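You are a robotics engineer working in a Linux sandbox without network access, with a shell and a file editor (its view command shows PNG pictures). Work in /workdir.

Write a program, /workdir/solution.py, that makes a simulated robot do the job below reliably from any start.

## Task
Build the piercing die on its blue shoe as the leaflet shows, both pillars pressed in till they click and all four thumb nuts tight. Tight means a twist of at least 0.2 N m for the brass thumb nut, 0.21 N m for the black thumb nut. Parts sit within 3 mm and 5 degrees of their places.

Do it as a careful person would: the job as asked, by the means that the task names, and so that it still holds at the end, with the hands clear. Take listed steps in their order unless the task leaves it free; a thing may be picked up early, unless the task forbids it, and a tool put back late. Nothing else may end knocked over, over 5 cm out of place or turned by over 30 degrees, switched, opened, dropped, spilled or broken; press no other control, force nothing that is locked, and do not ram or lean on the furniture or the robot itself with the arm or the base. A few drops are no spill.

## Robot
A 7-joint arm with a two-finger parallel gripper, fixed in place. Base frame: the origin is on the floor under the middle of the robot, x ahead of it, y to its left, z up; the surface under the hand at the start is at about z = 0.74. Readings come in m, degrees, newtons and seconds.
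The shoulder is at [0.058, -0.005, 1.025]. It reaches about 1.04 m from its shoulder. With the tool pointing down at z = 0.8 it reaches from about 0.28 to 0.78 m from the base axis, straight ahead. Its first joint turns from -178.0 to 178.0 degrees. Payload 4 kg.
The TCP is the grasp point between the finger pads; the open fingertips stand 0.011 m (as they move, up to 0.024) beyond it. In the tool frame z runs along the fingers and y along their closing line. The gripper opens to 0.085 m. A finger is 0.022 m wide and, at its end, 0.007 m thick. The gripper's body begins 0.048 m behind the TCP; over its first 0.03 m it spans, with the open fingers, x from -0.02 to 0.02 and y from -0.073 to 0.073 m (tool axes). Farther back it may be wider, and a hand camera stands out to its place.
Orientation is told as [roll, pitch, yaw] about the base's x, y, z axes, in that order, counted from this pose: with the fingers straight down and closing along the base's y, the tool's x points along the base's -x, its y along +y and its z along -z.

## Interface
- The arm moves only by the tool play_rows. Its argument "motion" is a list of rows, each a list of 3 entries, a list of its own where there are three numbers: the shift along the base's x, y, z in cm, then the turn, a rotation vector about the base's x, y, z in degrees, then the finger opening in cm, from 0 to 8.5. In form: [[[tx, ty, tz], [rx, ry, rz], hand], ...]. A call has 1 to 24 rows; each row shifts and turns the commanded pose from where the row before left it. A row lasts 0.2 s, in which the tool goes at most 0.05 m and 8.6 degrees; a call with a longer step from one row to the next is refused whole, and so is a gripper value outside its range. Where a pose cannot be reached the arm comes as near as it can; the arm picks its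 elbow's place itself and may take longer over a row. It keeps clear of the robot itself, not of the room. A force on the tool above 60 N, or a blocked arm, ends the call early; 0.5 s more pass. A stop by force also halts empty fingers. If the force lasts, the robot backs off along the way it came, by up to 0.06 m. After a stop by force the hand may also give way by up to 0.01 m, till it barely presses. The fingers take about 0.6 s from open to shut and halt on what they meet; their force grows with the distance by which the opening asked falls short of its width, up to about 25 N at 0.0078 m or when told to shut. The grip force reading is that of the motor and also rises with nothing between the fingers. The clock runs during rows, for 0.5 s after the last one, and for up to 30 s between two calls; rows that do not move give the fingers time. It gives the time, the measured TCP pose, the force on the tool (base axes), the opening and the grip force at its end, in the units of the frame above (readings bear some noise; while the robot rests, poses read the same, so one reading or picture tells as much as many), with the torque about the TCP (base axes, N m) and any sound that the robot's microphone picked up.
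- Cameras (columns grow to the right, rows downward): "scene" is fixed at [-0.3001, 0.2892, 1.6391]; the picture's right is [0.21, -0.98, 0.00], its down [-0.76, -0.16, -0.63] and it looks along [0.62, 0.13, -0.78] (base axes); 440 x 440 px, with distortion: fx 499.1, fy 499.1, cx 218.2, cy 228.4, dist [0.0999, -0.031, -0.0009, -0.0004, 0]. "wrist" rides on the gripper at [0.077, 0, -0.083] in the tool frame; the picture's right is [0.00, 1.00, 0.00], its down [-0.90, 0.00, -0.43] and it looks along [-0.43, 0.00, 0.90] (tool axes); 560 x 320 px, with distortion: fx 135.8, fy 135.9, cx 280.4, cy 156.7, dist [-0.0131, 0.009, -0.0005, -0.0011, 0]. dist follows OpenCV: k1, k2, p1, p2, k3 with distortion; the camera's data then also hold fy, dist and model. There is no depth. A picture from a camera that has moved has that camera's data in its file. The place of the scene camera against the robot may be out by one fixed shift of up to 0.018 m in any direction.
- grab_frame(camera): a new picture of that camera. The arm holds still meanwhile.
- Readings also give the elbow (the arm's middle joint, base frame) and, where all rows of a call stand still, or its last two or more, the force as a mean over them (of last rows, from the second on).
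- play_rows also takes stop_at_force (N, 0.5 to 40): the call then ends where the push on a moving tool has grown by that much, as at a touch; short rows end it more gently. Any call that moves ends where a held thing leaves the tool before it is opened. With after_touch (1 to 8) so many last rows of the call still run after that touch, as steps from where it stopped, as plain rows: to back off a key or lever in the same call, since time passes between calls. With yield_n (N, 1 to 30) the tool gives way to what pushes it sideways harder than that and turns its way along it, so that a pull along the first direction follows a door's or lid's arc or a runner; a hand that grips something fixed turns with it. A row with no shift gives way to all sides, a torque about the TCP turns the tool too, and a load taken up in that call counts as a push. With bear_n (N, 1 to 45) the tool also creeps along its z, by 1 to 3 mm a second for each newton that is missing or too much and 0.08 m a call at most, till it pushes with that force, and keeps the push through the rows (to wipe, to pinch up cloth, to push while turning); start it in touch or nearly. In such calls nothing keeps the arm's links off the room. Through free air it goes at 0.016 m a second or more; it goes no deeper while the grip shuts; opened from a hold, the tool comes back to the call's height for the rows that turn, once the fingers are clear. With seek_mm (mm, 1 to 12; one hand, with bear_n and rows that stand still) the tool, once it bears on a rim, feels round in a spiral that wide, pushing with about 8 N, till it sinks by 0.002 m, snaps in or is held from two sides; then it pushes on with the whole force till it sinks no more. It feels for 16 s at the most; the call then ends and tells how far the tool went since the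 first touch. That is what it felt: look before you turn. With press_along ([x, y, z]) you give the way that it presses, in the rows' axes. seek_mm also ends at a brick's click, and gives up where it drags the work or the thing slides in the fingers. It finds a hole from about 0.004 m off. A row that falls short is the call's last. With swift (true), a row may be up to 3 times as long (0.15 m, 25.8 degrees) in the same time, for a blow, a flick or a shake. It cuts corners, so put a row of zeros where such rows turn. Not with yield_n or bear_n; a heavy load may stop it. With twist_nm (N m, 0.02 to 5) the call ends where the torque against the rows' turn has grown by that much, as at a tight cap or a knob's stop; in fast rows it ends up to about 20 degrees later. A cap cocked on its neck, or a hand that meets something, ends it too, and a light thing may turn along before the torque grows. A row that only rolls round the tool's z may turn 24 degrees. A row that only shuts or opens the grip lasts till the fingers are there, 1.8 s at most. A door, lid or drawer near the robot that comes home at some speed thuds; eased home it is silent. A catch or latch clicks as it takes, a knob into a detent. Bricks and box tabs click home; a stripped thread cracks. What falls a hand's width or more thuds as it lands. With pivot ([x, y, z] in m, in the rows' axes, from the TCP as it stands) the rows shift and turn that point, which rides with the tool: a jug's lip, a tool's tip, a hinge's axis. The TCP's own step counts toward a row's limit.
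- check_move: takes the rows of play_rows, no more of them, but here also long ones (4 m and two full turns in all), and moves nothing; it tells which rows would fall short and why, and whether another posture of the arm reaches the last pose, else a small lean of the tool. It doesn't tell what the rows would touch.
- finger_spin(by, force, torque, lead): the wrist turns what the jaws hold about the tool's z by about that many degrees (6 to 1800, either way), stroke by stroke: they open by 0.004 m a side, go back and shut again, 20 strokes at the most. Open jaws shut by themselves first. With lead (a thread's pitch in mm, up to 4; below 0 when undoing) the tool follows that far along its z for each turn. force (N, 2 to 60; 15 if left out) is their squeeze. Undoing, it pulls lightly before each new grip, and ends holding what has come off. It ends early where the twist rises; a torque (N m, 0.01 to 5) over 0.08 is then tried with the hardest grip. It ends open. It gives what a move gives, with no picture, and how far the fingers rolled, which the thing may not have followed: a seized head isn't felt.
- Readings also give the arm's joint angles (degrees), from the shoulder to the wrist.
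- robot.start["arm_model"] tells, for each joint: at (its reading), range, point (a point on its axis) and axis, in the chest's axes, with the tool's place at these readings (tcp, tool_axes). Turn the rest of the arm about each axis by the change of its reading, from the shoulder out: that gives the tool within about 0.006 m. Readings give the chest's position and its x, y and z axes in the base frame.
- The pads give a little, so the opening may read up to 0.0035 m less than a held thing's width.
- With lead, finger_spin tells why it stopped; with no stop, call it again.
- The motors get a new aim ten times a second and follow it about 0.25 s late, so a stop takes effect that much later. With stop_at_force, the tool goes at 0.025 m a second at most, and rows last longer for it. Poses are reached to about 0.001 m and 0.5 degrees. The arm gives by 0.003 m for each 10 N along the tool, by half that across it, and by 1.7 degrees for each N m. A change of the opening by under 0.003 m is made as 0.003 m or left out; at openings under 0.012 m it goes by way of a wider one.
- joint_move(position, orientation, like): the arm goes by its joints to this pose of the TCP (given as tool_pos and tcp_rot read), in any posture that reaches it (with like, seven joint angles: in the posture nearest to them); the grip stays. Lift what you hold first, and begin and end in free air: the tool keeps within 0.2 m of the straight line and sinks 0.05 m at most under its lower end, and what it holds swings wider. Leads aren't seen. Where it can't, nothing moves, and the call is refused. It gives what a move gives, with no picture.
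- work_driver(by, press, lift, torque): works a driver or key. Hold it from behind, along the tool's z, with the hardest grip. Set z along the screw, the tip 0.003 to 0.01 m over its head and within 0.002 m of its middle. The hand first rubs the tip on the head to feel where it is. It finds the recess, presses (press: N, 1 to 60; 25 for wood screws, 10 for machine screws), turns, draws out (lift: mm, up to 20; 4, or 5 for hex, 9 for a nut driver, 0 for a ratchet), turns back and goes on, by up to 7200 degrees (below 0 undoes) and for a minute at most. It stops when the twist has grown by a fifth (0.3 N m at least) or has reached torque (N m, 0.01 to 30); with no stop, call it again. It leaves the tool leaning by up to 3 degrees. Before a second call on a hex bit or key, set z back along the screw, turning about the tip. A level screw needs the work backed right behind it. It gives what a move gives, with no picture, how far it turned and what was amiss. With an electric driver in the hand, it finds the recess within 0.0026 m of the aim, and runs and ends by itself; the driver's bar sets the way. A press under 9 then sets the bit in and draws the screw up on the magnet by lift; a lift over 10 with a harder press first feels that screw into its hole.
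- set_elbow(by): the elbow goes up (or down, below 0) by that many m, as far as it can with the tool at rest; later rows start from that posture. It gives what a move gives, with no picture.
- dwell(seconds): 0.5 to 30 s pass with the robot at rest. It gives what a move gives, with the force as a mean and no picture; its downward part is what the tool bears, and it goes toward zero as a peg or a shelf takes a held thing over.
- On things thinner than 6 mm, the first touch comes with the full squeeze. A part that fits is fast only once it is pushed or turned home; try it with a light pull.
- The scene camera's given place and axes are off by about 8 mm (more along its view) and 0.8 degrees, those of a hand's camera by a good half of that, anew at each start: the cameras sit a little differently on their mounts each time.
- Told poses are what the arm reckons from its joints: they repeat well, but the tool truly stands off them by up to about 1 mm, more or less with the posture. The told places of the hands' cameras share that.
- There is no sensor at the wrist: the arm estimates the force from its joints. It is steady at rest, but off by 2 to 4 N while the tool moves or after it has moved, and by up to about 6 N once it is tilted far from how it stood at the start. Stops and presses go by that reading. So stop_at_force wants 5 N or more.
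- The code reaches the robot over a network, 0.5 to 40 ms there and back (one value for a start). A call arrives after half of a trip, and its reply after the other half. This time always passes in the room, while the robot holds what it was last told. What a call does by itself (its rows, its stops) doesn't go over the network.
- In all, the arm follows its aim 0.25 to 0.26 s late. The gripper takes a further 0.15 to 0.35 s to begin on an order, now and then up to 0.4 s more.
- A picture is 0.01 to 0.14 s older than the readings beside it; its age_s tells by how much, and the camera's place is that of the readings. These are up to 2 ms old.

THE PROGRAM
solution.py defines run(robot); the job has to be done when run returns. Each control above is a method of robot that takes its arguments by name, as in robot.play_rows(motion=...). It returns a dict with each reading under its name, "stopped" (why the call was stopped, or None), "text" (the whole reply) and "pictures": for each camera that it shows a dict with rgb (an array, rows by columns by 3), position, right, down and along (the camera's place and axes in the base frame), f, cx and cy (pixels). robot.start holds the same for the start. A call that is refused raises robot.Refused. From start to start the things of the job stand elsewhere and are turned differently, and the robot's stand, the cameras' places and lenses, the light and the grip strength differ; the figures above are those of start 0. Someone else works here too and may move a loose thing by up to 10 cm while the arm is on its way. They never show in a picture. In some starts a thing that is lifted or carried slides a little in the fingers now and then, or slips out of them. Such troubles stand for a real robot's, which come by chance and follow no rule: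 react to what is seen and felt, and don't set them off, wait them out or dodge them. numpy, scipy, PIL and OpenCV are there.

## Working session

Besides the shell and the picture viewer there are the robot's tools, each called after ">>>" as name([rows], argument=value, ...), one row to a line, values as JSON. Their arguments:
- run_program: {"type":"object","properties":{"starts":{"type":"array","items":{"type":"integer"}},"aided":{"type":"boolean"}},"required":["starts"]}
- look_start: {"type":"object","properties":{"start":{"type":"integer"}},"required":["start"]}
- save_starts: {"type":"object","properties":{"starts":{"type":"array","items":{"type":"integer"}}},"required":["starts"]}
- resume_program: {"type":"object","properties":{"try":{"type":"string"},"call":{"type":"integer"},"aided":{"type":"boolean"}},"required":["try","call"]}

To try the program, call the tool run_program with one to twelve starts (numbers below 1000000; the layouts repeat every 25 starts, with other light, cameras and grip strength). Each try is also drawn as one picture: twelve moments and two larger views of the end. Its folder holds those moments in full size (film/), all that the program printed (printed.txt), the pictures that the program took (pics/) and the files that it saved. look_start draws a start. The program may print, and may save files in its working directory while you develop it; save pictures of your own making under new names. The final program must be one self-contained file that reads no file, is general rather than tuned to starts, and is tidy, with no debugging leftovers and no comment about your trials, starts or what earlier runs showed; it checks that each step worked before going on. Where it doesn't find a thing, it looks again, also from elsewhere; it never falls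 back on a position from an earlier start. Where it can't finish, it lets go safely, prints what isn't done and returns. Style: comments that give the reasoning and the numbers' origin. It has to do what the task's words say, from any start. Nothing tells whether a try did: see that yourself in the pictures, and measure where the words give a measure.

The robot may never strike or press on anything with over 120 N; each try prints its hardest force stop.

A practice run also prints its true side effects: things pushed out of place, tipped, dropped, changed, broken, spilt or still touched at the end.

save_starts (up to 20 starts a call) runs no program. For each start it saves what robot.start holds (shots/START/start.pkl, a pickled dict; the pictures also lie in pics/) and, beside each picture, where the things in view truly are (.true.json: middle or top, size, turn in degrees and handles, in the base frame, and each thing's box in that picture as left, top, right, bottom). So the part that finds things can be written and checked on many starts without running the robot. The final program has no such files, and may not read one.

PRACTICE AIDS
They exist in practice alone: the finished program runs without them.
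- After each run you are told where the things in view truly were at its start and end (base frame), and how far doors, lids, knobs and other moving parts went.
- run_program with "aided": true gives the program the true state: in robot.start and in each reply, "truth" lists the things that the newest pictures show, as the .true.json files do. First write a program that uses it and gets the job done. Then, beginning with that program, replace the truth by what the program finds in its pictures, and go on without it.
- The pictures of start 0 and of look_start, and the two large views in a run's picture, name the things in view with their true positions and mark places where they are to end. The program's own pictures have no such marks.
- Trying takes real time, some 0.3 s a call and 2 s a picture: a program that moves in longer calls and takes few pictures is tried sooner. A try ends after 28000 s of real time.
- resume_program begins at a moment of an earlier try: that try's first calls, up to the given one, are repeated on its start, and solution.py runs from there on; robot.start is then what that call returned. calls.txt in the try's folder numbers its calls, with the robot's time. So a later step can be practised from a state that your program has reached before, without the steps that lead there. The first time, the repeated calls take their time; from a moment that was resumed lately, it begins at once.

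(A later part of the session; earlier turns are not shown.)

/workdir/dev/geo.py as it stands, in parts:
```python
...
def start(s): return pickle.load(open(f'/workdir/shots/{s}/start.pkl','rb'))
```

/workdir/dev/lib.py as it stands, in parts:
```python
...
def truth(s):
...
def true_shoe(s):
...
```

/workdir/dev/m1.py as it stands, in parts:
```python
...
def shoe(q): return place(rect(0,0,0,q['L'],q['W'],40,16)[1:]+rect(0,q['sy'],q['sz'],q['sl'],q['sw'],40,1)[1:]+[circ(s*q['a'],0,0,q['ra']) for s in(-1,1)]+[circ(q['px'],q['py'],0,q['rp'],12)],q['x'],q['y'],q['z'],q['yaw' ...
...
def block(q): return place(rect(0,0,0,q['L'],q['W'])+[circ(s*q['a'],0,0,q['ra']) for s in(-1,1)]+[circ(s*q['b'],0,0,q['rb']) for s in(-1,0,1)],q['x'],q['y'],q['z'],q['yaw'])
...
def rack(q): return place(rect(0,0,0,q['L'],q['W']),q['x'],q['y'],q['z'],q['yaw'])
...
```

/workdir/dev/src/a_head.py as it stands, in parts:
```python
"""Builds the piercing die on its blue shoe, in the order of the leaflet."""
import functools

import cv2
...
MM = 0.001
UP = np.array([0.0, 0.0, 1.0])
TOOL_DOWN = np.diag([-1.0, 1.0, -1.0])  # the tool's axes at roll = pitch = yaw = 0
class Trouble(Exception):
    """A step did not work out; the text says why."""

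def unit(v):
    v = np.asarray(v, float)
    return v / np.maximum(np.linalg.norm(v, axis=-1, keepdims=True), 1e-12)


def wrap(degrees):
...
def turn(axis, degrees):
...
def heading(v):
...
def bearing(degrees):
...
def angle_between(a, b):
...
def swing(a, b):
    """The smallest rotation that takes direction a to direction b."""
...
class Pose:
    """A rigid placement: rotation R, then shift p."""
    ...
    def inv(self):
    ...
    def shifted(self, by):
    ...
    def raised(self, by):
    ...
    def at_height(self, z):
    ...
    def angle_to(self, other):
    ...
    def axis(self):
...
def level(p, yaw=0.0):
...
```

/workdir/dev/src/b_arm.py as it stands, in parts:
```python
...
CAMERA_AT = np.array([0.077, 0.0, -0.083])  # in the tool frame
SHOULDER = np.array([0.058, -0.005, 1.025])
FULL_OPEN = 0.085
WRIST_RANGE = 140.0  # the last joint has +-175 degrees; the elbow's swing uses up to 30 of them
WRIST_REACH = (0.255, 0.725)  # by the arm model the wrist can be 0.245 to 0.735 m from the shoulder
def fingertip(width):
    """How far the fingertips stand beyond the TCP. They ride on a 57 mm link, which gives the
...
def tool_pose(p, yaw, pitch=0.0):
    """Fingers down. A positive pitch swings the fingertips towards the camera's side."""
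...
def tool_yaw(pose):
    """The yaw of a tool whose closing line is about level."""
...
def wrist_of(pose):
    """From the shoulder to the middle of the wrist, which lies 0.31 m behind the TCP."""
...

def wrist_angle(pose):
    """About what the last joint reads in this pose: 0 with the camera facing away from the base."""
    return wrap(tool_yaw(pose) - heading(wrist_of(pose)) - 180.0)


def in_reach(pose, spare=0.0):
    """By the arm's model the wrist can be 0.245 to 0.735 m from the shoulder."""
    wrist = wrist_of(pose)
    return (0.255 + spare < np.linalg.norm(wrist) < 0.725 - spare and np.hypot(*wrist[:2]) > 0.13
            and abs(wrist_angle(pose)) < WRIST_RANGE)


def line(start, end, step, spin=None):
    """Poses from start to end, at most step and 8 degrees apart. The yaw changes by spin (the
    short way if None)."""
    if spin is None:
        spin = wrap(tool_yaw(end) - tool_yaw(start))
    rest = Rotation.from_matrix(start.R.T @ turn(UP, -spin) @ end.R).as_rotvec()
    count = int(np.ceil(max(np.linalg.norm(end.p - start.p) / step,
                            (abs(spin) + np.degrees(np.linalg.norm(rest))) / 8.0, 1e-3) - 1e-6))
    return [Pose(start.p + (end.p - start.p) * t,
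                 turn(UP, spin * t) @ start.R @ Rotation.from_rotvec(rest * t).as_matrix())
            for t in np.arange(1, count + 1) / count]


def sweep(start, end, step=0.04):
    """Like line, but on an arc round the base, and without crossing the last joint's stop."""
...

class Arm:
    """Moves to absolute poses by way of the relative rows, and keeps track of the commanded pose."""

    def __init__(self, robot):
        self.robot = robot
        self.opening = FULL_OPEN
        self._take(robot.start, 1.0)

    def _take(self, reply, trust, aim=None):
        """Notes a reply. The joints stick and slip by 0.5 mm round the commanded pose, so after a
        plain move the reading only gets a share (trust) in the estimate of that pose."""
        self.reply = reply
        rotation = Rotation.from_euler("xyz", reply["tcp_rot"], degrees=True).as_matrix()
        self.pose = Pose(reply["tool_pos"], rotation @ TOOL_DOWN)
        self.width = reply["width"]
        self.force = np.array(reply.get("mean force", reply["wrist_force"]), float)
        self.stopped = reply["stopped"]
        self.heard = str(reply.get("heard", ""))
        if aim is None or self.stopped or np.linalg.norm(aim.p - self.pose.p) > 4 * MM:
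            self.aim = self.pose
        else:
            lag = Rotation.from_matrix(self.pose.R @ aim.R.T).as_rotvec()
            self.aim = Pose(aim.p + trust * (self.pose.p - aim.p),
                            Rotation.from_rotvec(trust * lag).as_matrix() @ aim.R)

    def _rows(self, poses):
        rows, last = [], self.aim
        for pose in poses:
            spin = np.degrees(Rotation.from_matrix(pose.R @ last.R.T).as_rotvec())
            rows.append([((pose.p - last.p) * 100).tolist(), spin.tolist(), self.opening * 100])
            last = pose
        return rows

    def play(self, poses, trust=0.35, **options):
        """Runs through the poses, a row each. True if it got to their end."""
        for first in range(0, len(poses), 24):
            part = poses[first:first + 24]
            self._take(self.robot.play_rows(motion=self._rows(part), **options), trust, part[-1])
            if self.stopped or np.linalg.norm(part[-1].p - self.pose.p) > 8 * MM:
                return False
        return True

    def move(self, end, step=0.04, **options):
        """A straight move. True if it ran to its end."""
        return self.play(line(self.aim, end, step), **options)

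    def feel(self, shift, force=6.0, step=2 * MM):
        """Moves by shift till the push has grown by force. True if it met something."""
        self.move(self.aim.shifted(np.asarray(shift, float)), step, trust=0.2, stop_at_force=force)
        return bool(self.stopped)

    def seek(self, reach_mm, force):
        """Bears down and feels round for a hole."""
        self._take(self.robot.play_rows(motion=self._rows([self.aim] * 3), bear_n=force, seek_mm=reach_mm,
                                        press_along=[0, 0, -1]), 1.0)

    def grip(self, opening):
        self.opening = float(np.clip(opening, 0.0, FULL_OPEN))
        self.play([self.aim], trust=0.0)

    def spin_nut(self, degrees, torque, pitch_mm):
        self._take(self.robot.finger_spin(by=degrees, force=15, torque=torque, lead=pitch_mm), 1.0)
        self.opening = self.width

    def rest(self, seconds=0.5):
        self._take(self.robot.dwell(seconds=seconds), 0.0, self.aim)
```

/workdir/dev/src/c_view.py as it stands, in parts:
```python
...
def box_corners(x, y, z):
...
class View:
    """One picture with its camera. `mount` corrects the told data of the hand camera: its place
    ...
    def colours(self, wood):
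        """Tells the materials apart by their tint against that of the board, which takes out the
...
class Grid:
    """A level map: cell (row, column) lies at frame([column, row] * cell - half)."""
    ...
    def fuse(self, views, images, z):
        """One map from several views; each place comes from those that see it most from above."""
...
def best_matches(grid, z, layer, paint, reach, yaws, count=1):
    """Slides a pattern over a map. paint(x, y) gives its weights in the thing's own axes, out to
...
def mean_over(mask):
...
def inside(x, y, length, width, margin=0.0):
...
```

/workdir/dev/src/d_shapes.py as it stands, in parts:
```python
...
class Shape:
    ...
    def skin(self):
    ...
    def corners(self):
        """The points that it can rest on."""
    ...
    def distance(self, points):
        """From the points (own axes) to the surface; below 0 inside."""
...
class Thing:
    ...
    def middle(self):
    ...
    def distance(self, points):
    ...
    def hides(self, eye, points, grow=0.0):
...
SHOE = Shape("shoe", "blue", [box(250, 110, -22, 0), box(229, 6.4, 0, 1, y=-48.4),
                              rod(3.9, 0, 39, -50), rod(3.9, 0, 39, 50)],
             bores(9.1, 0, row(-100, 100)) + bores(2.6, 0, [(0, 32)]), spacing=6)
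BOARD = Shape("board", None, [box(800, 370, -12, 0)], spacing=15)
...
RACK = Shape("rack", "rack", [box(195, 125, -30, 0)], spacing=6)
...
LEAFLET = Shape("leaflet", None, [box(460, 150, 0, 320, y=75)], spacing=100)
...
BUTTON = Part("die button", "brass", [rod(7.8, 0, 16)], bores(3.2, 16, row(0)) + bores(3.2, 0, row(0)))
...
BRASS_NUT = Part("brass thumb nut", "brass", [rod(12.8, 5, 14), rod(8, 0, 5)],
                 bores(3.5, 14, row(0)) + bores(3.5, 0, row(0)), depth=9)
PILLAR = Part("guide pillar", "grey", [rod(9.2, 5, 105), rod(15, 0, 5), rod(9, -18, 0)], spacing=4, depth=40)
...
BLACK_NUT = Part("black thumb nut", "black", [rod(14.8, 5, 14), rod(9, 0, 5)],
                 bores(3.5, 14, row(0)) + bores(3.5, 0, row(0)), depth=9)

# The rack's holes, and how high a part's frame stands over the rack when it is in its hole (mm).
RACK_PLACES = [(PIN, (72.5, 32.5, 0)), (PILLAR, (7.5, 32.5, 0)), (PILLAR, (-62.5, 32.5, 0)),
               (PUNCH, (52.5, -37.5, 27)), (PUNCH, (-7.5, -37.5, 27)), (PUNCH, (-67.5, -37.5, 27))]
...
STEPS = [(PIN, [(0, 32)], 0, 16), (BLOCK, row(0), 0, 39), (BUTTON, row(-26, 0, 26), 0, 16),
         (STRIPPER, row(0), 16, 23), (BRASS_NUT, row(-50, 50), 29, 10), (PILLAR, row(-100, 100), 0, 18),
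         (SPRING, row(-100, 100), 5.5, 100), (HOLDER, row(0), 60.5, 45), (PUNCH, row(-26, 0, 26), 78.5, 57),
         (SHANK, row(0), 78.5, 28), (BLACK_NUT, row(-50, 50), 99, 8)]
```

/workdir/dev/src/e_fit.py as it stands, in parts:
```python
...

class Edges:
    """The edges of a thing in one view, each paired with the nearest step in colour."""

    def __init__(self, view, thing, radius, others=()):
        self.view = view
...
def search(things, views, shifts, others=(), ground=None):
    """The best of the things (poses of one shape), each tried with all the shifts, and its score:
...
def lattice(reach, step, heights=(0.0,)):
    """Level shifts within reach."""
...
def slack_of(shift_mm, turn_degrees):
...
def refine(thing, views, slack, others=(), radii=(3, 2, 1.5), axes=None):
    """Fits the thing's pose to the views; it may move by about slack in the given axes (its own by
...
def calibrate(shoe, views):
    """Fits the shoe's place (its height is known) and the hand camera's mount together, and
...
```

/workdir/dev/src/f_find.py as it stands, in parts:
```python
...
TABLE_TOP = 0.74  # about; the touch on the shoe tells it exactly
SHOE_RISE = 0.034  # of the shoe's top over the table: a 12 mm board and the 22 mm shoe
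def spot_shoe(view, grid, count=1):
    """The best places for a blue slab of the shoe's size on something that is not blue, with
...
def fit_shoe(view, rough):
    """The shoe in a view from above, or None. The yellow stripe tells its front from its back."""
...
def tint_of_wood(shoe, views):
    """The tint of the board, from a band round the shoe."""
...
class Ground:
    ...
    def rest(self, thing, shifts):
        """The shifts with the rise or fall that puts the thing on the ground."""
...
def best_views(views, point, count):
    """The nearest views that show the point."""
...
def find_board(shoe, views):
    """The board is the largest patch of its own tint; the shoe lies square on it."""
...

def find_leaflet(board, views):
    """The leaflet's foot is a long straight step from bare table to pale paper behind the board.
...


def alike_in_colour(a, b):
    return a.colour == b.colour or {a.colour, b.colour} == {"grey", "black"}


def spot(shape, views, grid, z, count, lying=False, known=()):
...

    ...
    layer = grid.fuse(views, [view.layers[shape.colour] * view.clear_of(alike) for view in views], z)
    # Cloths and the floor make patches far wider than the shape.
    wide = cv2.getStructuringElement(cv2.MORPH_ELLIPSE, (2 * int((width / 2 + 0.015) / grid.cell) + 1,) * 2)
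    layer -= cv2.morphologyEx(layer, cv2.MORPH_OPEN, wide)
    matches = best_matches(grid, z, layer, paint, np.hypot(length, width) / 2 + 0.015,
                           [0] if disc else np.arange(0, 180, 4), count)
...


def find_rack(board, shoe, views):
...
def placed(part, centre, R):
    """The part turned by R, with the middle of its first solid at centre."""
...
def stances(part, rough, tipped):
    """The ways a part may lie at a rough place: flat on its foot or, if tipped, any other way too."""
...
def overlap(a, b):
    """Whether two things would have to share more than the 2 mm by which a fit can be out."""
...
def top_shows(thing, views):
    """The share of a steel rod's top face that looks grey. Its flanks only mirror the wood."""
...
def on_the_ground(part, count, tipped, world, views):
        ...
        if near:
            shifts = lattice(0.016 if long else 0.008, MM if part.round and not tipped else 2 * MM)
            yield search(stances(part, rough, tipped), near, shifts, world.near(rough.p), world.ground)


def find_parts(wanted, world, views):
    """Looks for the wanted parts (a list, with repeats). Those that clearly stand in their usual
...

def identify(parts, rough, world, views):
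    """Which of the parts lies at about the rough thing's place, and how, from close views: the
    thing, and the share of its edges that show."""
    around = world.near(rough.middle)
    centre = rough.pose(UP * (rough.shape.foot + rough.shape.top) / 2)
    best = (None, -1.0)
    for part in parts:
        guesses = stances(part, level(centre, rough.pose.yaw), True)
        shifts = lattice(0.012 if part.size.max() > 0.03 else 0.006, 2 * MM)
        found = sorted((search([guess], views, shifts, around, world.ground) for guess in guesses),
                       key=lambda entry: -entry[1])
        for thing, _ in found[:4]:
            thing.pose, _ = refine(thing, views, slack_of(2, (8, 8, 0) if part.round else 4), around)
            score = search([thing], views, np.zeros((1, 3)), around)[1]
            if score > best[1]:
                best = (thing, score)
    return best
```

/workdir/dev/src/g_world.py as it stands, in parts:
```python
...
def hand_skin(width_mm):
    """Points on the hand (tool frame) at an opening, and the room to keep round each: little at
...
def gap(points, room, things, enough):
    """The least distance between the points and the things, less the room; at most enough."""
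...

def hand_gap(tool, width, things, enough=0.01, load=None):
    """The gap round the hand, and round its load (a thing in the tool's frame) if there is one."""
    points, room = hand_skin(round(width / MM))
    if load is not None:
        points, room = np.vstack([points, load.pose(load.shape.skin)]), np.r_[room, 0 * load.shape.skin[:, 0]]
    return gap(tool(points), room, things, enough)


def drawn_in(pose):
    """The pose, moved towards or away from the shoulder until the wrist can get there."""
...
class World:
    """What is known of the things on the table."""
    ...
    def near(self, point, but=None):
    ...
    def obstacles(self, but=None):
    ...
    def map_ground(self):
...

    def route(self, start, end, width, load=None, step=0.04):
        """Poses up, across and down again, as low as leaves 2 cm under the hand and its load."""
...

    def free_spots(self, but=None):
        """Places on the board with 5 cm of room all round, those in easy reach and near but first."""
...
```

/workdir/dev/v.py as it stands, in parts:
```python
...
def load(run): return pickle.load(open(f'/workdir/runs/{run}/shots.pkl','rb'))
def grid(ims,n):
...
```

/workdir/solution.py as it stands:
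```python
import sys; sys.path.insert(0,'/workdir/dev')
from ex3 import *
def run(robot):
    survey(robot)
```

View /workdir/tmp/m.png

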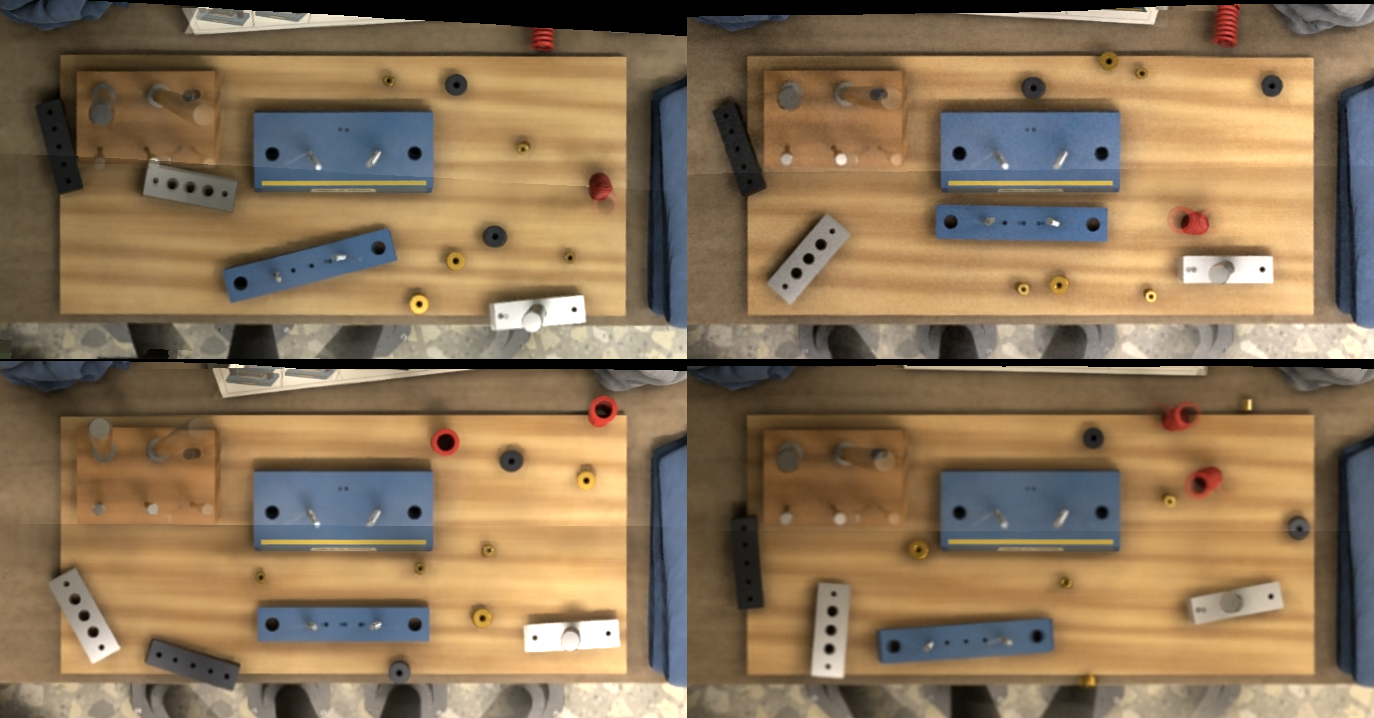

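```bash
cd /workdir/dev; python3 - <<'E'
p='src/f_find.py'; s=open(p).read()
s=s.replace('''    # Cloths and the floor make patches far wider than the shape.
''','''    # Off the board, cloths and the floor make patches far wider than the shape.
''').replace('''    layer -= cv2.morphologyEx(layer, cv2.MORPH_OPEN, wide)
''','''    layer -= cv2.morphologyEx(layer, cv2.MORPH_OPEN, wide) * ~inside(*np.moveaxis(grid.local, -1, 0), *BOARD.size[:2], 0.01)
''').replace("lattice(0.016 if long else 0.008, MM","lattice(0.016 if long else 0.008 if part.round else 0.012, MM")
open(p,'w').write(s)

p='src/b_arm.py'; s=open(p).read()
i=s.index("def wrist_angle"); j=s.index("def line(")
s=s[:i]+'''def wrist_angle(pose):
    """About what the last joint reads in this pose: 0 with the camera facing away from the base."""
    return wrap(tool_yaw(pose) - heading(wrist_of(pose)) - 180.0)


def strain(pose):
    """How awkward the pose is for the arm with its elbow up: about 0 at ease, infinite out of reach."""
    wrist = wrist_of(pose)
    out, reach = np.hypot(*wrist[:2]), np.linalg.norm(wrist)
    if not WRIST_REACH[0] < reach < WRIST_REACH[1] or out < 0.15 or abs(wrist_angle(pose)) > WRIST_RANGE:
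        return np.inf
    rise = np.arctan2(wrist[2], out) + np.arccos((UPPER_ARM ** 2 + reach ** 2 - FOREARM ** 2) / (2 * UPPER_ARM * reach))
    bend = angle_between(wrist - UPPER_ARM * (np.cos(rise) * bearing(heading(wrist)) + np.sin(rise) * UP), pose.axis)
    if bend > 110:  # the sixth joint ends at 117 degrees
        return np.inf
    # A straight wrist makes its two roll joints spin against each other.
    return (0.4 * (wrist_angle(pose) / WRIST_RANGE) ** 4 + 0.5 * max(1 - bend / 15, 0)
            + 20 * max(reach - WRIST_REACH[1] + 0.025, WRIST_REACH[0] + 0.025 - reach, 0))


'''+s[j:]
s=s.replace("FULL_OPEN = 0.085","UPPER_ARM, FOREARM = 0.4208, 0.3143\nFULL_OPEN = 0.085")
open(p,'w').write(s)
E
cat > src/h_plan.py <<'E'
# ---------------------------------------------------------------------------------------------
# Choosing grasps and views. Each choice has a cost; 1 is about as bad as a lean of 30 degrees.
# ---------------------------------------------------------------------------------------------

MOST_LEAN = 62.0  # beyond this the gripper's base meets the board before the fingers do


class Seat:
    """A part's place on the shoe, and the height over it at which the part begins to go in."""

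    def __init__(self, part, place, height, entry):
        self.part, self.entry = part, entry * MM
        self.local = level(np.r_[place, height] * MM)


@dataclasses.dataclass
class Stop:
    """A pose of the tool at which the fingers open or shut, and how wide they are when open."""
    cost: float
    tool: Pose = None
    opening: float = 0.0
    hold: Pose = None  # the tool in the part's frame


@functools.lru_cache(maxsize=None)
def holds_of(part):
    """The ways to take a part as (cost, tool pose in the part's frame), cheapest first. The fingers
    close along the part's y; turns about its z are tried later."""
    tip, holds = fingertip(part.width), []
    if part.round:
        # The middle of the pinch lies `down` from the top, `back` from the fingertips and `aside`
        # from the middle of the 22 mm wide pads.
        half = part.depth / 2
        pinches = [(0.0, half, half), (0.6, half, np.clip(half - 1.5 * MM, 3 * MM, 6 * MM))]
        if part is PILLAR:
            pinches.append((0.3, 0.05, 5 * MM))
        for (cost, down, back), aside, lean in itertools.product(pinches, (0, 4, -4, 7, -7), range(-170, 181, 10)):
            holds.append((cost + abs(aside) / 7 + abs(lean) / 30, tool_pose(UP * (part.top - down), 0, lean)
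                          @ Pose((-aside * MM, 0, back - tip))))
    else:
        for along, less, lean in itertools.product(range(-56, 57, 7), (0, 3 * MM), range(-30, 31, 10)):
            # A leaning pad dips its corner, so it grips that much higher.
            z = part.top - part.depth + less + 0.011 * abs(np.sin(np.radians(lean)))
            hold = tool_pose((along * MM, 0, z), 0, lean) @ Pose((0, 0, -tip))
            holds.append((2 * droop(part, hold) + 200 * less + abs(lean) / 20, hold))
    return sorted(holds, key=lambda entry: entry[0])


def droop(part, hold):
    """The twist that a plate's weight puts on the pads, as a share of what they safely bear:
    0.15 N m, which is the 0.55 kg die block taken 28 mm from its middle."""
    volume = np.prod(part.solids[0, 2:4]) * part.top
    return 0.0 if part.round else abs(hold((0, 0, fingertip(part.width)))[0]) * volume / (0.028 * 0.064 * 0.022 * 0.016)


def spins_of(part):
    return [level((0, 0, 0), yaw) for yaw in range(0, 360, 15 if part.round else 180)]


def best_stop(options, part, others, limit, rise, target=None):
    """The cheapest of the options (cost, tool pose, hold) that costs less than limit. The arm must
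    reach it, and rise above it, and the fingers need room both open and shut. They open widely
    round a target, which they have to find, and only a little to let go."""
    ranked = []
    for cost, tool, hold in options:
        lean = angle_between(tool.axis, -UP)
        if lean <= MOST_LEAN and cost + lean / 60 < limit:
            ranked.append((cost + lean / 60 + max(strain(tool), strain(tool.raised(rise))), tool, hold))
    best = Stop(limit)
    for cost, tool, hold in sorted(ranked, key=lambda entry: entry[0]):
        if cost >= best.cost:
            break
        if hand_gap(tool, part.width, others, MM) < 0:
            continue
        for more, extra in ((0.014, 0.0), (0.007, 0.8)) if target else ((0.008, 0.0), (0.005, 0.5)):
            opening = part.width + more
            if hand_gap(tool, opening, others + [target] * bool(target), MM) >= 0:
                # Room at the sides counts; heights are known better, so they are let off 3 mm.
                room = hand_gap(tool.raised(3 * MM), opening, others, 4 * MM)
                total = cost + extra + 2 * (1 - room / (4 * MM))
                if total < best.cost:
                    best = Stop(total, tool, opening, hold)
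    return best if best.tool else None


def frames_of(thing):
    """The thing's pose with its y axis level, if it is round; both ways up, if its ends are alike."""
    part, pose = thing.shape, thing.pose
    if not part.round:
        return [pose]
    frames = [pose] + [pose @ Pose(UP * part.top, turn([0, 1, 0], 180))] * part.reversible
    return [Pose(frame.p, turn(UP, heading(frame.axis)) @ turn([0, 1, 0], frame.tilt)) for frame in frames]


def plan_carry(thing, world, ends, rise, shunned=()):
    """The cheapest pair of stops to take the thing and to leave it, or None. ends(hold) gives the
    options for leaving it. Grasps close to the shunned ones, which have failed, cost more."""
    part, others = thing.shape, world.obstacles(but=thing)
    best, limit = None, 14.0
    for cost, hold in holds_of(part):
        if cost >= limit:
            break
        if droop(part, hold) > 1:
            continue
        picks = [(frame @ spin @ hold) for frame in frames_of(thing) for spin in spins_of(part)]
        options = [(sum(tool.angle_to(other) < 20 for other in shunned), tool, hold) for tool in picks]
        pick = best_stop(options, part, others, limit - cost, 0.04, thing)
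        put = pick and best_stop(ends(hold), part, others, limit - cost - pick.cost, rise)
        if put:
            best, limit = (pick, put), cost + pick.cost + put.cost
    return best


def at_seat(seat, world):
    """The options for leaving a part at its seat. A nut is screwed on, so its axis must be the
    tool's. The other round parts slide home by themselves, so they can be let go early; a die
    button has to be, as it ends flush with the block."""
    part, pose = seat.part, world.shoe.pose @ seat.local
    if part in TIGHT:
        early = [seat.entry - 2 * MM]
    else:
        early = np.array((9.5, 11.5) if part is BUTTON else (0.5, 2, 4) if part.round else (0,)) * MM

    def ends(hold):
        if part in TIGHT and (angle_between(hold.axis, -UP) > 1 or abs(hold.p[0]) > MM):
            return []
        return [(150 * (rise - early[0]), pose.raised(rise) @ spin @ hold, spin @ hold)
                for rise in early for spin in spins_of(part)]
    return ends


def set_aside(thing, world):
    """The options for leaving a thing on a free spot of the board, to take it anew from there. It
    rights itself from a little over half the tilt at which it would topple. Failing that, it is
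    turned as far as the hand can, or laid down again across the arm's reach."""
    part, spots = thing.shape, world.free_spots(but=thing)
    tilt = min(frame.tilt for frame in frames_of(thing))
    safe = 0.55 * np.degrees(np.arctan2(part.solids[-1, 4], part.middle[2]))
    tilts = [(0.0, 0.0), (0.8, safe / 2), (1.6, safe)][:3 if part.round else 1] if part.stands else []
    tilts += [(5 + t / 45, t) for t in (45, 60, 75, 90) if t < tilt - 40 or t == 90 and tilt > 70]

    def ends(hold):
        options = []
        for (cost, t), (rank, spot), yaw in itertools.product(tilts, enumerate(spots), range(0, 360, 30)):
            across = heading(spot - SHOULDER) + 90
            if t == 90 and yaw % 180:
                continue
            pose = Pose(spot, turn(UP, across + yaw) @ turn([0, 1, 0], np.copysign(t, hold.axis[0])))
            pose = pose.raised(spot[2] - pose(part.corners)[:, 2].min())
            if part.round or all(gap(pose(part.corners), 0 * part.corners[:, 0], [other], 0.02) >= 0.02
                                 for other in world.standing() if other is not thing):
                options.append((cost + 0.2 * rank, pose @ hold, hold))
        return options
    return ends


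def plan_drag(thing, world):
    """Stops to slide a plate, taken by an end, to where the fingers have room at its middle."""
    part, others = thing.shape, world.obstacles(but=thing)
    standing, rim = [other for other in world.standing() if other is not thing], thing.pose(part.corners)
    options = [(cost, thing.pose @ spin @ hold, hold) for cost, hold in holds_of(part) for spin in spins_of(part)]
    pick = best_stop(options, part, others, np.inf, 0.04, thing)
    if pick is None:
        return None
    slides = []
    for shift in (bearing(way) * far for way in range(0, 360, 20) for far in (0.015, 0.03)):
        gaps = [gap(rim + t * shift, 0 * rim[:, 0], standing, 0.025) for t in (0, 0.3, 0.6, 1)]
        if np.all(np.diff(gaps) > -0.3 * MM) and world.board.distance(thing.middle + shift - UP * part.middle[2]) < MM:
            slides.append((10 * np.linalg.norm(shift) + 200 * (0.025 - gaps[-1]), pick.tool.shifted(shift), pick.hold))
    put = best_stop(slides, part, others, np.inf, 0.04)
    return put and (pick, put)


def viewpoints(point, height, world, yaws, pitches=(0, 15, -15, 30, -30), aheads=(CAMERA_AT[0],)):
    """Tool poses, cheapest first, that put the point `height` in front of the camera and `ahead`
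    to the camera's side of the tool's axis. The first of each list is the preferred one."""
    ranked = []
    for (i, yaw), pitch, ahead in itertools.product(enumerate(yaws), pitches, aheads):
        tool = tool_pose(point, yaw, pitch) @ Pose((-ahead, 0, -height - CAMERA_AT[2]))
        ranked.append((strain(tool) + 0.15 * i + abs(pitch) / 30, tool))
    things = world.obstacles() if world else []
    for cost, tool in sorted(ranked, key=lambda entry: entry[0]):
        if cost < np.inf and hand_gap(tool, FULL_OPEN, things, 0.02) > 0.015:
            yield tool


def views_round(thing, world, count=3):
    """Close poses that see the thing, unhidden, from directions as different as can be."""
    point, hiding = thing.middle, world.near(thing.middle, but=thing)
    tools = [tool for height in (0.15, 0.19) for tool in itertools.islice(
        viewpoints(point, height, world, range(0, 360, 30), aheads=(0.02, 0.077, 0.13)), 60)
        if not any(other.hides(tool(CAMERA_AT), point[None], 3 * MM)[0] for other in hiding)]
    chosen = tools[:1]
    while 0 < len(chosen) < count:
        chosen.append(max(tools, key=lambda tool: min(60, *(angle_between(tool(CAMERA_AT) - point, other(CAMERA_AT) - point)
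                                                            for other in chosen)) - 300 * np.linalg.norm(tool(CAMERA_AT) - point)))
    return sorted(chosen, key=wrist_angle)
E
python3 - <<'E'
p='/workdir/dev/src/a_head.py'; s=open(p).read()
s=s.replace("import functools\n","import dataclasses\nimport functools\nimport itertools\n")
open(p,'w').write(s)
p='/workdir/dev/src/d_shapes.py'; s=open(p).read()
s=s.replace("# The rack's holes,","TIGHT = {BRASS_NUT: 0.2, BLACK_NUT: 0.21}  # N m, from the task\n\n# The rack's holes,")
open(p,'w').write(s)
E
python3 t10.py 0 015_start6 015_start2 015_start7 014_start8
cat > t11.py <<'E'
from lib import *
SH={s.name:s for s in [SHOE,BOARD,RACK,LEAFLET]+[x[0] for x in STEPS]}
def world_from(s):
    f=[f'/workdir/tmp/world{k}.pkl' for k in (s,s+25) if os.path.exists(f'/workdir/tmp/world{k}.pkl')]
    if f:
        T=[Thing(SH[n],Pose(p,R)) for n,p,R in pickle.load(open(f[0],'rb'))]
        w=World(T[0]); w.board,w.rack,w.leaflet=T[1:4]; w.loose=T[4:]
    else:
        S=true_shoe(s); w=World(Thing(SHOE,S)); w.board=Thing(BOARD,S@level((0,-.05,-.022))); w.rack=Thing(RACK,S@level((-.2725,.0475,.008)))
        w.leaflet=Thing(LEAFLET,S@level((0.0,.165,-.034))@Pose(R=turn([1,0,0],-30)))
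        w.loose=[Thing(p,w.rack.pose@level(np.array(pl)*MM)) for p,pl in RACK_PLACES]
        for t in truth(s):
            p=SH[t['name']]
            if p.stands:
                R=turn(UP,t['yaw']) if t['tilt']<5 else S.R@turn([1,0,0],-t['tilt'])
                w.loose.append(Thing(p,Pose(t['centre']-R@p.middle,R)))
    w.map_ground(); return w
def desc(pl,w):
    a,b=pl; h=a.hold; 
    return f"c{a.cost:.1f}+{b.cost:.1f} lean{angle_between(a.tool.axis,-UP):.0f}/{angle_between(b.tool.axis,-UP):.0f} x{h((0,0,0.02))[0]*1000:.0f}"
if __name__=='__main__':
  for s in map(int,sys.argv[1:]):
    w=world_from(s); out=[]; t0=time.time()
    for part,places,h,e in STEPS:
        for pl in places:
            seat=Seat(part,pl,h,e); c=[t for t in w.loose if t.shape is part]
            if c:
                th=min(c,key=lambda t:t.pose.tilt); t=time.time()
                p=plan_carry(th,w,at_seat(seat,w),seat.entry+0.02); tag=''
                if not p: p=plan_carry(th,w,set_aside(th,w),0.04); tag='ASIDE '
                if not p and not part.round: p=plan_drag(th,w); tag='DRAG '
                if not p: out.append(f'FAIL {part.name} t{th.pose.tilt:.0f}')
                elif tag or p[0].cost+p[1].cost>2.0 or angle_between(p[0].tool.axis,-UP)>5: out.append(f'{tag}{part.name.split()[-1 if "plate" not in part.name else 0]} t{th.pose.tilt:.0f} {desc(p,w)}'+(f' {time.time()-t:.0f}s' if time.time()-t>3 else ''))
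                w.loose.remove(th)
            w.built.append(Thing(part,w.shoe.pose@seat.local))
    print(s,'%.0fs'%(time.time()-t0),' | '.join(out),flush=True)
E
python3 t11.py 0 2 6 10
```

```text
015_start6 16s    MISSING ['stripper plate', 'die spring', 'shank plate'] DOUBT stripper plate[-398.    7.  -15.]t0 shank plate[ 274. -226.    6.]t0 die spring[278. 174. -19.]t90
015_start2 13s    MISSING ['stripper plate', 'brass thumb nut', 'die spring'] DOUBT stripper plate[-406.    4.  -10.]t18 brass thumb nut[110. 126. -15.]t0 die spring[273. 182. -19.]t90 brass thumb nut[-102.  -46.   13.]t60
015_start7 13s    MISSING ['stripper plate', 'die spring', 'black thumb nut'] DOUBT stripper plate[-210. -217.  -16.]t0 die spring[359. 133.   5.]t0 black thumb nut[  79. -228.  -15.]t0 black thumb nut[362. 188. -19.]t75
014_start8 14s    MISSING ['die button', 'stripper plate', 'brass thumb nut', 'die spring'] DOUBT stripper plate[-398.  -76.  -16.]t0 die spring[202. 126.   5.]t0 die button[  78. -244.  -23.]t75 die button[302. 146. -26.]t90
0 3s pillar t0 c0.2+0.2 lean10/10 x-3 | ASIDE nut t30 c1.1+0.7 lean20/40 x-4
2 6s stripper t18 c0.3+0.2 lean21/10 x-6 | ASIDE nut t0 c0.2+0.2 lean10/10 x-0 | pillar t0 c0.2+0.2 lean10/10 x-3 | spring t90 c0.8+0.7 lean50/40 x1 | ASIDE nut t0 c0.5+0.2 lean10/10 x-0
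6 3s block t0 c2.0+0.2 lean10/10 x28 | stripper t0 c2.7+0.2 lean10/10 x43 | spring t90 c0.8+0.7 lean50/40 x1
10 4s ASIDE nut t60 c0.7+0.8 lean16/50 x5
```

```bash
cd /workdir/dev; python3 t10.py 0 >/dev/null; python3 t11.py 1 3 4 5 7 8 9 $(seq 11 24)
```

```text
1 2s pillar t0 c0.2+0.2 lean10/10 x-3
3 1s 
4 1s nut t15 c0.3+0.0 lean15/0 x0
5 8s ASIDE button t90 c0.4+2.9 lean20/46 x-3 5s | ASIDE nut t45 c0.3+1.2 lean12/50 x-3
7 2s pillar t0 c0.3+0.2 lean10/10 x-3 | pillar t0 c0.3+0.3 lean20/20 x-5 | spring t0 c0.7+0.2 lean10/10 x-1 | punch t0 c0.2+0.7 lean10/10 x0
8 6s ASIDE button t75 c0.3+7.5 lean15/10 x0 5s
9 2s nut t30 c1.2+0.0 lean30/0 x0
11 3s ASIDE nut t15 c0.2+0.2 lean8/10 x0
12 3s pillar t0 c0.3+0.2 lean10/10 x-3 | pillar t0 c0.3+0.3 lean20/20 x-5 | spring t0 c0.2+0.2 lean10/10 x-1 | punch t0 c0.2+0.7 lean10/10 x0 | ASIDE nut t0 c0.2+0.2 lean10/10 x-0
13 1s pillar t0 c0.2+0.2 lean10/10 x-3
14 1s pillar t0 c0.2+0.2 lean10/10 x-3
15 2s button t0 c0.2+0.5 lean10/10 x0 | pillar t0 c0.3+0.2 lean10/10 x-3 | pillar t0 c0.3+0.3 lean20/20 x-5 | punch t0 c0.2+0.7 lean10/10 x0
16 1s pillar t0 c0.2+0.2 lean10/10 x-3 | pillar t0 c0.5+0.2 lean10/10 x-3
17 3s button t0 c0.3+0.8 lean20/20 x-4 | ASIDE nut t0 c0.2+0.2 lean10/10 x-0 | pillar t0 c0.2+0.2 lean10/10 x-3
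18 1s pillar t0 c0.2+0.2 lean10/10 x-3
19 1s button t0 c0.2+0.5 lean10/10 x0 | pillar t0 c0.2+0.2 lean10/10 x-3 | pillar t0 c0.5+0.2 lean10/10 x-3
20 2s spring t90 c0.8+0.7 lean50/40 x1
21 1s pillar t0 c0.2+0.2 lean10/10 x-3
22 1s spring t0 c0.2+0.2 lean10/10 x-1
23 2s button t0 c0.3+0.8 lean20/20 x-4 | pillar t0 c0.2+0.2 lean10/10 x-3
24 1s button t0 c0.2+0.5 lean10/10 x0 | pillar t0 c0.2+0.2 lean10/10 x-3 | spring t0 c0.3+0.3 lean20/20 x-2
```

```bash
cd /workdir
grep -n -B3 -A16 "twist_nm" runs/013_start10/solution.py | cut -c1-220 | head -50; grep -n -i "twist\|stroke" runs/013_start10/log.txt | cut -c1-200 | tail -12; python3 -c "
import pickle;s=pickle.load(open('shots/0/start.pkl','rb'));print([j['range'] for j in s['arm_model']['joints']] if 'joints' in s['arm_model'] else s['arm_model'], s[\"joints allow a turn about the tool's z of\"] if \"joints allow a turn about the tool's z of\" in s else s.keys())"
```

```text
17-    for k in range(10):
18-        a.move(a.aim.at_height(P[2]-0.00125*done/360-0.001))
19-        n=12
20:        a.play([Pose(a.aim.p,turn(UP,-23.5*(i+1))@a.aim.R) for i in range(n)],twist_nm=0.2); a.log(f"fwd j7 {a.reply['joint angles'][6]} T {a.reply['torque']}")
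21-        if a.stopped: break
22-        done+=n*23.5
23-        a.grip(0.036); a.play([Pose(a.aim.p,turn(UP,23.5*(i+1))@a.aim.R) for i in range(n)]); a.log('back'); a.grip(0)
24-    a.spin_nut(90,0.28,1.25); a.log('spin')
25-    a.move(a.aim.raised(0.04)); a.shot('end'); a.shot('end','scene')
45:spin 999.5 971 off [ 0.2 -1.  -0.7] [-0.4, 0.0, 88.7] F [-0.4  0.7  0.5] w 0.0436 the twist at the wrist rose to the torque asked for {'fingers rolled': 1.0, 'strokes': 2}
{'at': [-27.31, 23.2, -64.25, 90.99, 21.18, 79.17, 140.87], 'range': [[-175.0, 175.0], [-126.0, 126.0], [-175.0, 175.0], [2.0, 145.0], [-175.0, 175.0], [-117.0, 117.0], [-175.0, 175.0]], 'point': [[0.06, 0.0, -0.1284], [0.0575, -0.0048, 0.0], [0.1283, -0.0485, 0.1934], [0.1985, -0.0816, 0.389], [0.3539, 0.0525, 0.3523], [0.4344, 0.1184, 0.3325], [0.4345, 0.1186, 0.165]], 'axis': [[0.0, 0.0, 1.0], [0.4588, 0.8886, 0.0], [-0.3501, 0.1808, -0.9191], [-0.5363, 0.7658, 0.3549], [-0.7618, -0.6202, 0.187], [-0.6314, 0.7755, -0.0001], [-0.0008, -0.0006, 1.0]], 'slides': [False, False, False, False, False, False, False], 'tcp': [0.4346, 0.1187, 0.023], 'tool_axes': [[-1.0, -0.0004, -0.0008], [-0.0004, 1.0, 0.0006], [0.0008, 0.0006, -1.0]]} dict_keys(['stopped', 'text', 'time', 'tool_pos', 'tcp_rot', 'wrist_force', 'torque', 'width', 'grip_force', 'joint angles', 'elbow', 'chest position', 'chest axes', 'pictures', 'arm_model'])
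```

```bash
cd /workdir/dev; python3 - <<'E'
p='src/b_arm.py'; s=open(p).read()
i=s.index("class Arm:")
s=s[:i]+'''class Arm:
    """Moves to absolute poses by way of the relative rows, and keeps track of the commanded pose."""

    def __init__(self, robot):
        self.robot = robot
        self.opening, self.clicked = FULL_OPEN, False
        self._take(robot.start, 1.0)

    def _take(self, reply, trust, aim=None):
        """Notes a reply. The joints stick and slip by 0.5 mm round the commanded pose, so after a
        plain move the reading only gets a share (trust) in the estimate of that pose."""
        rotation = Rotation.from_euler("xyz", reply["tcp_rot"], degrees=True).as_matrix()
        self.pose = Pose(reply["tool_pos"], rotation @ TOOL_DOWN)
        self.reply, self.width, self.joints = reply, reply["width"], reply["joint angles"]
        self.stopped = reply["stopped"]
        self.clicked |= any(sound in str(reply.get("heard")) for sound in ("snap", "click"))
        if aim is None or self.stopped or np.linalg.norm(aim.p - self.pose.p) > 4 * MM:
            self.aim = self.pose
        else:
            lag = Rotation.from_matrix(self.pose.R @ aim.R.T).as_rotvec()
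            self.aim = Pose(aim.p + trust * (self.pose.p - aim.p),
                            Rotation.from_rotvec(trust * lag).as_matrix() @ aim.R)

    def _rows(self, poses):
        rows, last = [], self.aim
        for pose in poses:
            spin = np.degrees(Rotation.from_matrix(pose.R @ last.R.T).as_rotvec())
            rows.append([((pose.p - last.p) * 100).tolist(), spin.tolist(), self.opening * 100])
            last = pose
        return rows

    def play(self, poses, trust=0.35, **options):
        """Runs through the poses, a row each. True if it got to their end."""
        for first in range(0, len(poses), 24):
            part = poses[first:first + 24]
            self._take(self.robot.play_rows(motion=self._rows(part), **options), trust, part[-1])
            if self.stopped or np.linalg.norm(part[-1].p - self.pose.p) > 8 * MM or part[-1].angle_to(self.pose) > 4:
                return False
        return True

    def follow(self, poses):
        """Runs through the poses, which lie in free air, and comes to rest."""
        if not self.play(poses + poses[-1:] * 2):
            raise Trouble(f"the arm was held up ({self.stopped or 'out of reach'})")

    def move(self, end, step=0.02):
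        self.follow(line(self.aim, end, step))

    def jump(self, pose):
        """Goes to a pose high over the table by the joints, into a posture with the elbow on top."""
        like = [heading(wrist_of(pose)), 20, 0, 90, 0, 70, wrist_angle(pose)]
        angles = Rotation.from_matrix(pose.R @ TOOL_DOWN).as_euler("xyz", degrees=True)
        try:
            self._take(self.robot.joint_move(position=pose.p.tolist(), orientation=angles.tolist(), like=like), 1.0)
        except self.robot.Refused:
            self.play(sweep(self.aim, pose))

    def lower(self, z, force=6.0, step=2 * MM):
        """Goes straight down to z, or till the push has grown by force. True if it met something."""
        return not self.play(line(self.aim, self.aim.at_height(z), step), trust=0.2, stop_at_force=force)

    def seek(self, reach_mm, force):
        """Bears down and feels round for a hole."""
        self._take(self.robot.play_rows(motion=self._rows([self.aim] * 3), bear_n=force, seek_mm=reach_mm,
                                        press_along=[0, 0, -1]), 1.0)

    def roll(self, degrees, step, **options):
        """Turns the tool about its own axis, clockwise from above. True if it got round."""
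        angles = np.linspace(0, degrees, int(np.ceil(abs(degrees) / step)) + 1)[1:]
        return self.play([self.aim @ level((0, 0, 0), angle) for angle in angles], trust=0.0, **options)

    def grip(self, opening):
        self.opening = float(np.clip(opening, 0.0, FULL_OPEN))
        self.play([self.aim], trust=0.0)

    def twist(self):
        """The torque about the vertical, at rest."""
        self._take(self.robot.dwell(seconds=0.5), 0.0, self.aim)
        return self.reply["torque"][2]
'''
open(p,'w').write(s)

p='src/f_find.py'; s=open(p).read()
i=s.index("def find_leaflet"); j=s.index("def alike_in_colour")
s=s[:i]+'''def find_leaflet(shoe, views):
    """The leaflet's foot is a long straight step from bare table to pale paper behind the shoe.
    If none shows, the hand keeps off all of the space behind the shoe."""
    def paint(x, y):
        return mean_over(inside(x, y - 0.007, 0.43, 0.014)) - mean_over(inside(x, y + 0.007, 0.43, 0.014))
    z, grid = shoe.pose.p[2] - SHOE_RISE, Grid(shoe.pose @ level((0, 0.21, 0)), (0.36, 0.11), 0.003)
    paper = grid.fuse(views, [view.layers["grey"] + view.layers["blue"] for view in views], z)
    foot, score = best_matches(grid, z, paper, paint, 0.23, np.arange(-20, 21))[0]
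    if score < 0.4:
        foot = (shoe.pose @ level((0, 0.15, 0))).at_height(z)
    return Thing(LEAFLET, foot @ Pose(R=turn([1, 0, 0], -30)))


'''+s[j:]
i=s.index("def identify")
s=s[:i]+'''def identify(parts, rough, world, views):
    """Which of the parts lies at about the rough thing's place, and how, from close views, with
    its score. A small tilt on level ground is an error of the fit, and is taken out."""
    around, best = world.near(rough.middle, but=rough), (None, -1.0)
    place = level(rough.pose(UP * (rough.shape.foot + rough.shape.top) / 2), rough.pose.yaw)
    for part in parts:
        shifts = lattice(0.012 if part.size.max() > 0.03 else 0.006, 2 * MM)
        found = sorted((search([guess], views, shifts, around, world.ground) for guess in stances(part, place, True)),
                       key=lambda entry: -entry[1])
        for thing, _ in found[:5]:
            thing.pose, _ = refine(thing, views, slack_of(2, (8, 8, 0) if part.round else 4), around)
            score = search([thing], views, NO_SHIFT, around)[1]
            if score > best[1]:
                best = (thing, score)
    thing, score = best
    if thing.shape.reversible and thing.pose.tilt > 90:
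        thing.pose = frames_of(thing)[1]
    upright = placed(thing.shape, thing.pose(UP * (thing.shape.foot + thing.shape.top) / 2),
                     swing(thing.pose.axis, UP) @ thing.pose.R)
    rise = world.ground.rest(upright, NO_SHIFT)[0]
    if thing.pose.tilt < (10 if thing.shape.round else 2) and abs(rise[2]) < 2 * MM:
        upright.pose = upright.pose.shifted(rise)
        thing.pose, _ = refine(upright, views, slack_of((2, 2, 0), (0, 0, 0 if thing.shape.round else 2)), around)
    return thing, score


def seen_again(thing, world, view):
    """The thing's pose in a new view, or None if it is no longer at about its place."""
    part, around = thing.shape, world.near(thing.middle, but=thing)
    if not part.stands and thing.pose.tilt < 1:
        there = top_shows(thing, [view]) > 0.3
        return refine(thing, [view], slack_of((0.7, 0.7, 0), 0), around, radii=(2, 1.5))[0] if there else None
    spins = [0] if part.round else np.arange(-3, 4, 1.5)
    tries = [Thing(part, thing.pose @ level((0, 0, 0), yaw)) for yaw in spins]
    found, score = search(tries, [view], lattice(0.008, MM), around)
    if DEBUG: print('again', part.name, round(score, 2), ((found.middle - thing.middle) * 1000).round(1))
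    slack = slack_of((2, 2, 0), (0, 0, 0 if part.round else 2))
    return refine(found, [view], slack, around, (2, 1.5), level(found.middle))[0] if score > 0.4 else None
'''
open(p,'w').write(s)
p='src/e_fit.py'; s=open(p).read()
s=s.replace("\n\nclass Edges:","\nNO_SHIFT = np.zeros((1, 3))\n\n\nclass Edges:",1)
open(p,'w').write(s)

p='src/g_world.py'; s=open(p).read()
i=s.index("    def route("); j=s.index("    def free_spots")
s=s[:i]+'''    def route(self, start, end, width, load=None):
        """Poses up, across and down again. The way across is as low as leaves 15 mm round the hand
        and its load, but over the tallest loose part (55 mm), wherever that has been put."""
        things, step = self.obstacles(), 0.025 if load else 0.04
        floor = self.shoe.pose.p[2] + 0.043
        least = max(max(pose.p[2] + max(floor - lowest(pose, width, load), 0) for pose in (start, end)), start.p[2])
        best = (-np.inf, None, None)
        for z in least + np.arange(0, 0.22, 0.015):
            first = drawn_in(start.at_height(z))
            across = [drawn_in(pose) for pose in sweep(first, end.at_height(z), step)]
            room = min(hand_gap(pose, width, things, 0.015, load)
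                       for a, b in zip([first] + across, across) for pose in line(a, b, 0.02))
            best = max(best, (room, first, across), key=lambda entry: entry[0])
            if room >= 0.015:
                break
        # A row of rest keeps the arm, which follows 0.25 s late, from cutting a corner.
        up, across, down = line(start, best[1], step), best[2], line(best[2][-1], end, step)
        return up + up[-1:] + across + across[-1:] * bool(down) + down

'''+s[j:]
s=s.replace('''def hand_gap(tool, width, things, enough=0.01, load=None):
    """The gap round the hand, and round its load (a thing in the tool's frame) if there is one."""
    points, room = hand_skin(round(width / MM))
    if load is not None:
        points, room = np.vstack([points, load.pose(load.shape.skin)]), np.r_[room, 0 * load.shape.skin[:, 0]]
    return gap(tool(points), room, things, enough)
''','''def hand_at(tool, width, load=None):
    """Points on the hand and on its load (a thing in the tool's frame), and the room round each."""
    points, room = hand_skin(round(width / MM))
    if load is not None:
        points, room = np.vstack([points, load.pose(load.shape.skin)]), np.r_[room, 0 * load.shape.skin[:, 0]]
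    return tool(points), room


def hand_gap(tool, width, things, enough, load=None):
    return gap(*hand_at(tool, width, load), things, enough)


def lowest(tool, width, load=None):
    return hand_at(tool, width, load)[0][:, 2].min()
''')
open(p,'w').write(s)

p='src/h_plan.py'; s=open(p).read()
i=s.index("def viewpoints"); j=s.index("def views_round")
s=s[:i]+'''def viewpoints(point, height, things, yaws, floor, aheads=(CAMERA_AT[0],)):
    """Tool poses, cheapest first, that put the point `height` in front of the camera and `ahead`
    to the camera's side of the tool's axis, with all of the hand above floor. The first yaw is the
    preferred one."""
    ranked = []
    for (i, yaw), pitch, ahead in itertools.product(enumerate(yaws), (0, 15, -15, 30, -30), aheads):
        tool = tool_pose(point, yaw, pitch) @ Pose((-ahead, 0, -height - CAMERA_AT[2]))
        tool = tool.raised(max(floor - lowest(tool, FULL_OPEN), 0))
        ranked.append((strain(tool) + 0.1 * i + abs(pitch) / 30, tool))
    for cost, tool in sorted(ranked, key=lambda entry: entry[0]):
        if cost < np.inf and hand_gap(tool, FULL_OPEN, things, 0.02) > 0.015:
            yield tool


def about(yaw):
    return yaw + np.array([0, 15, -15, 30, -30, 60, -60])


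'''+'''def views_round(thing, world):
    """Three close poses that see the thing, unhidden, from directions as different as can be."""
    def merit(tool):
        """Up to 60 degrees apart is good; each cm of distance costs 3 degrees."""
        sight = tool(CAMERA_AT) - point
        return (min([60] + [angle_between(sight, other(CAMERA_AT) - point) for other in chosen])
                - 300 * np.linalg.norm(sight) - 10 * strain(tool) - 0.2 * angle_between(tool.axis, -UP))
    point, hiding, chosen = thing.middle, world.near(thing.middle, but=thing), []
    tools = [tool for tool in viewpoints(point, 0.15, world.obstacles(), range(0, 360, 30),
                                         world.board.pose.p[2] + 0.035, (0.02, 0.077, 0.13))
             if not any(other.hides(tool(CAMERA_AT), point[None], 3 * MM)[0] for other in hiding)]
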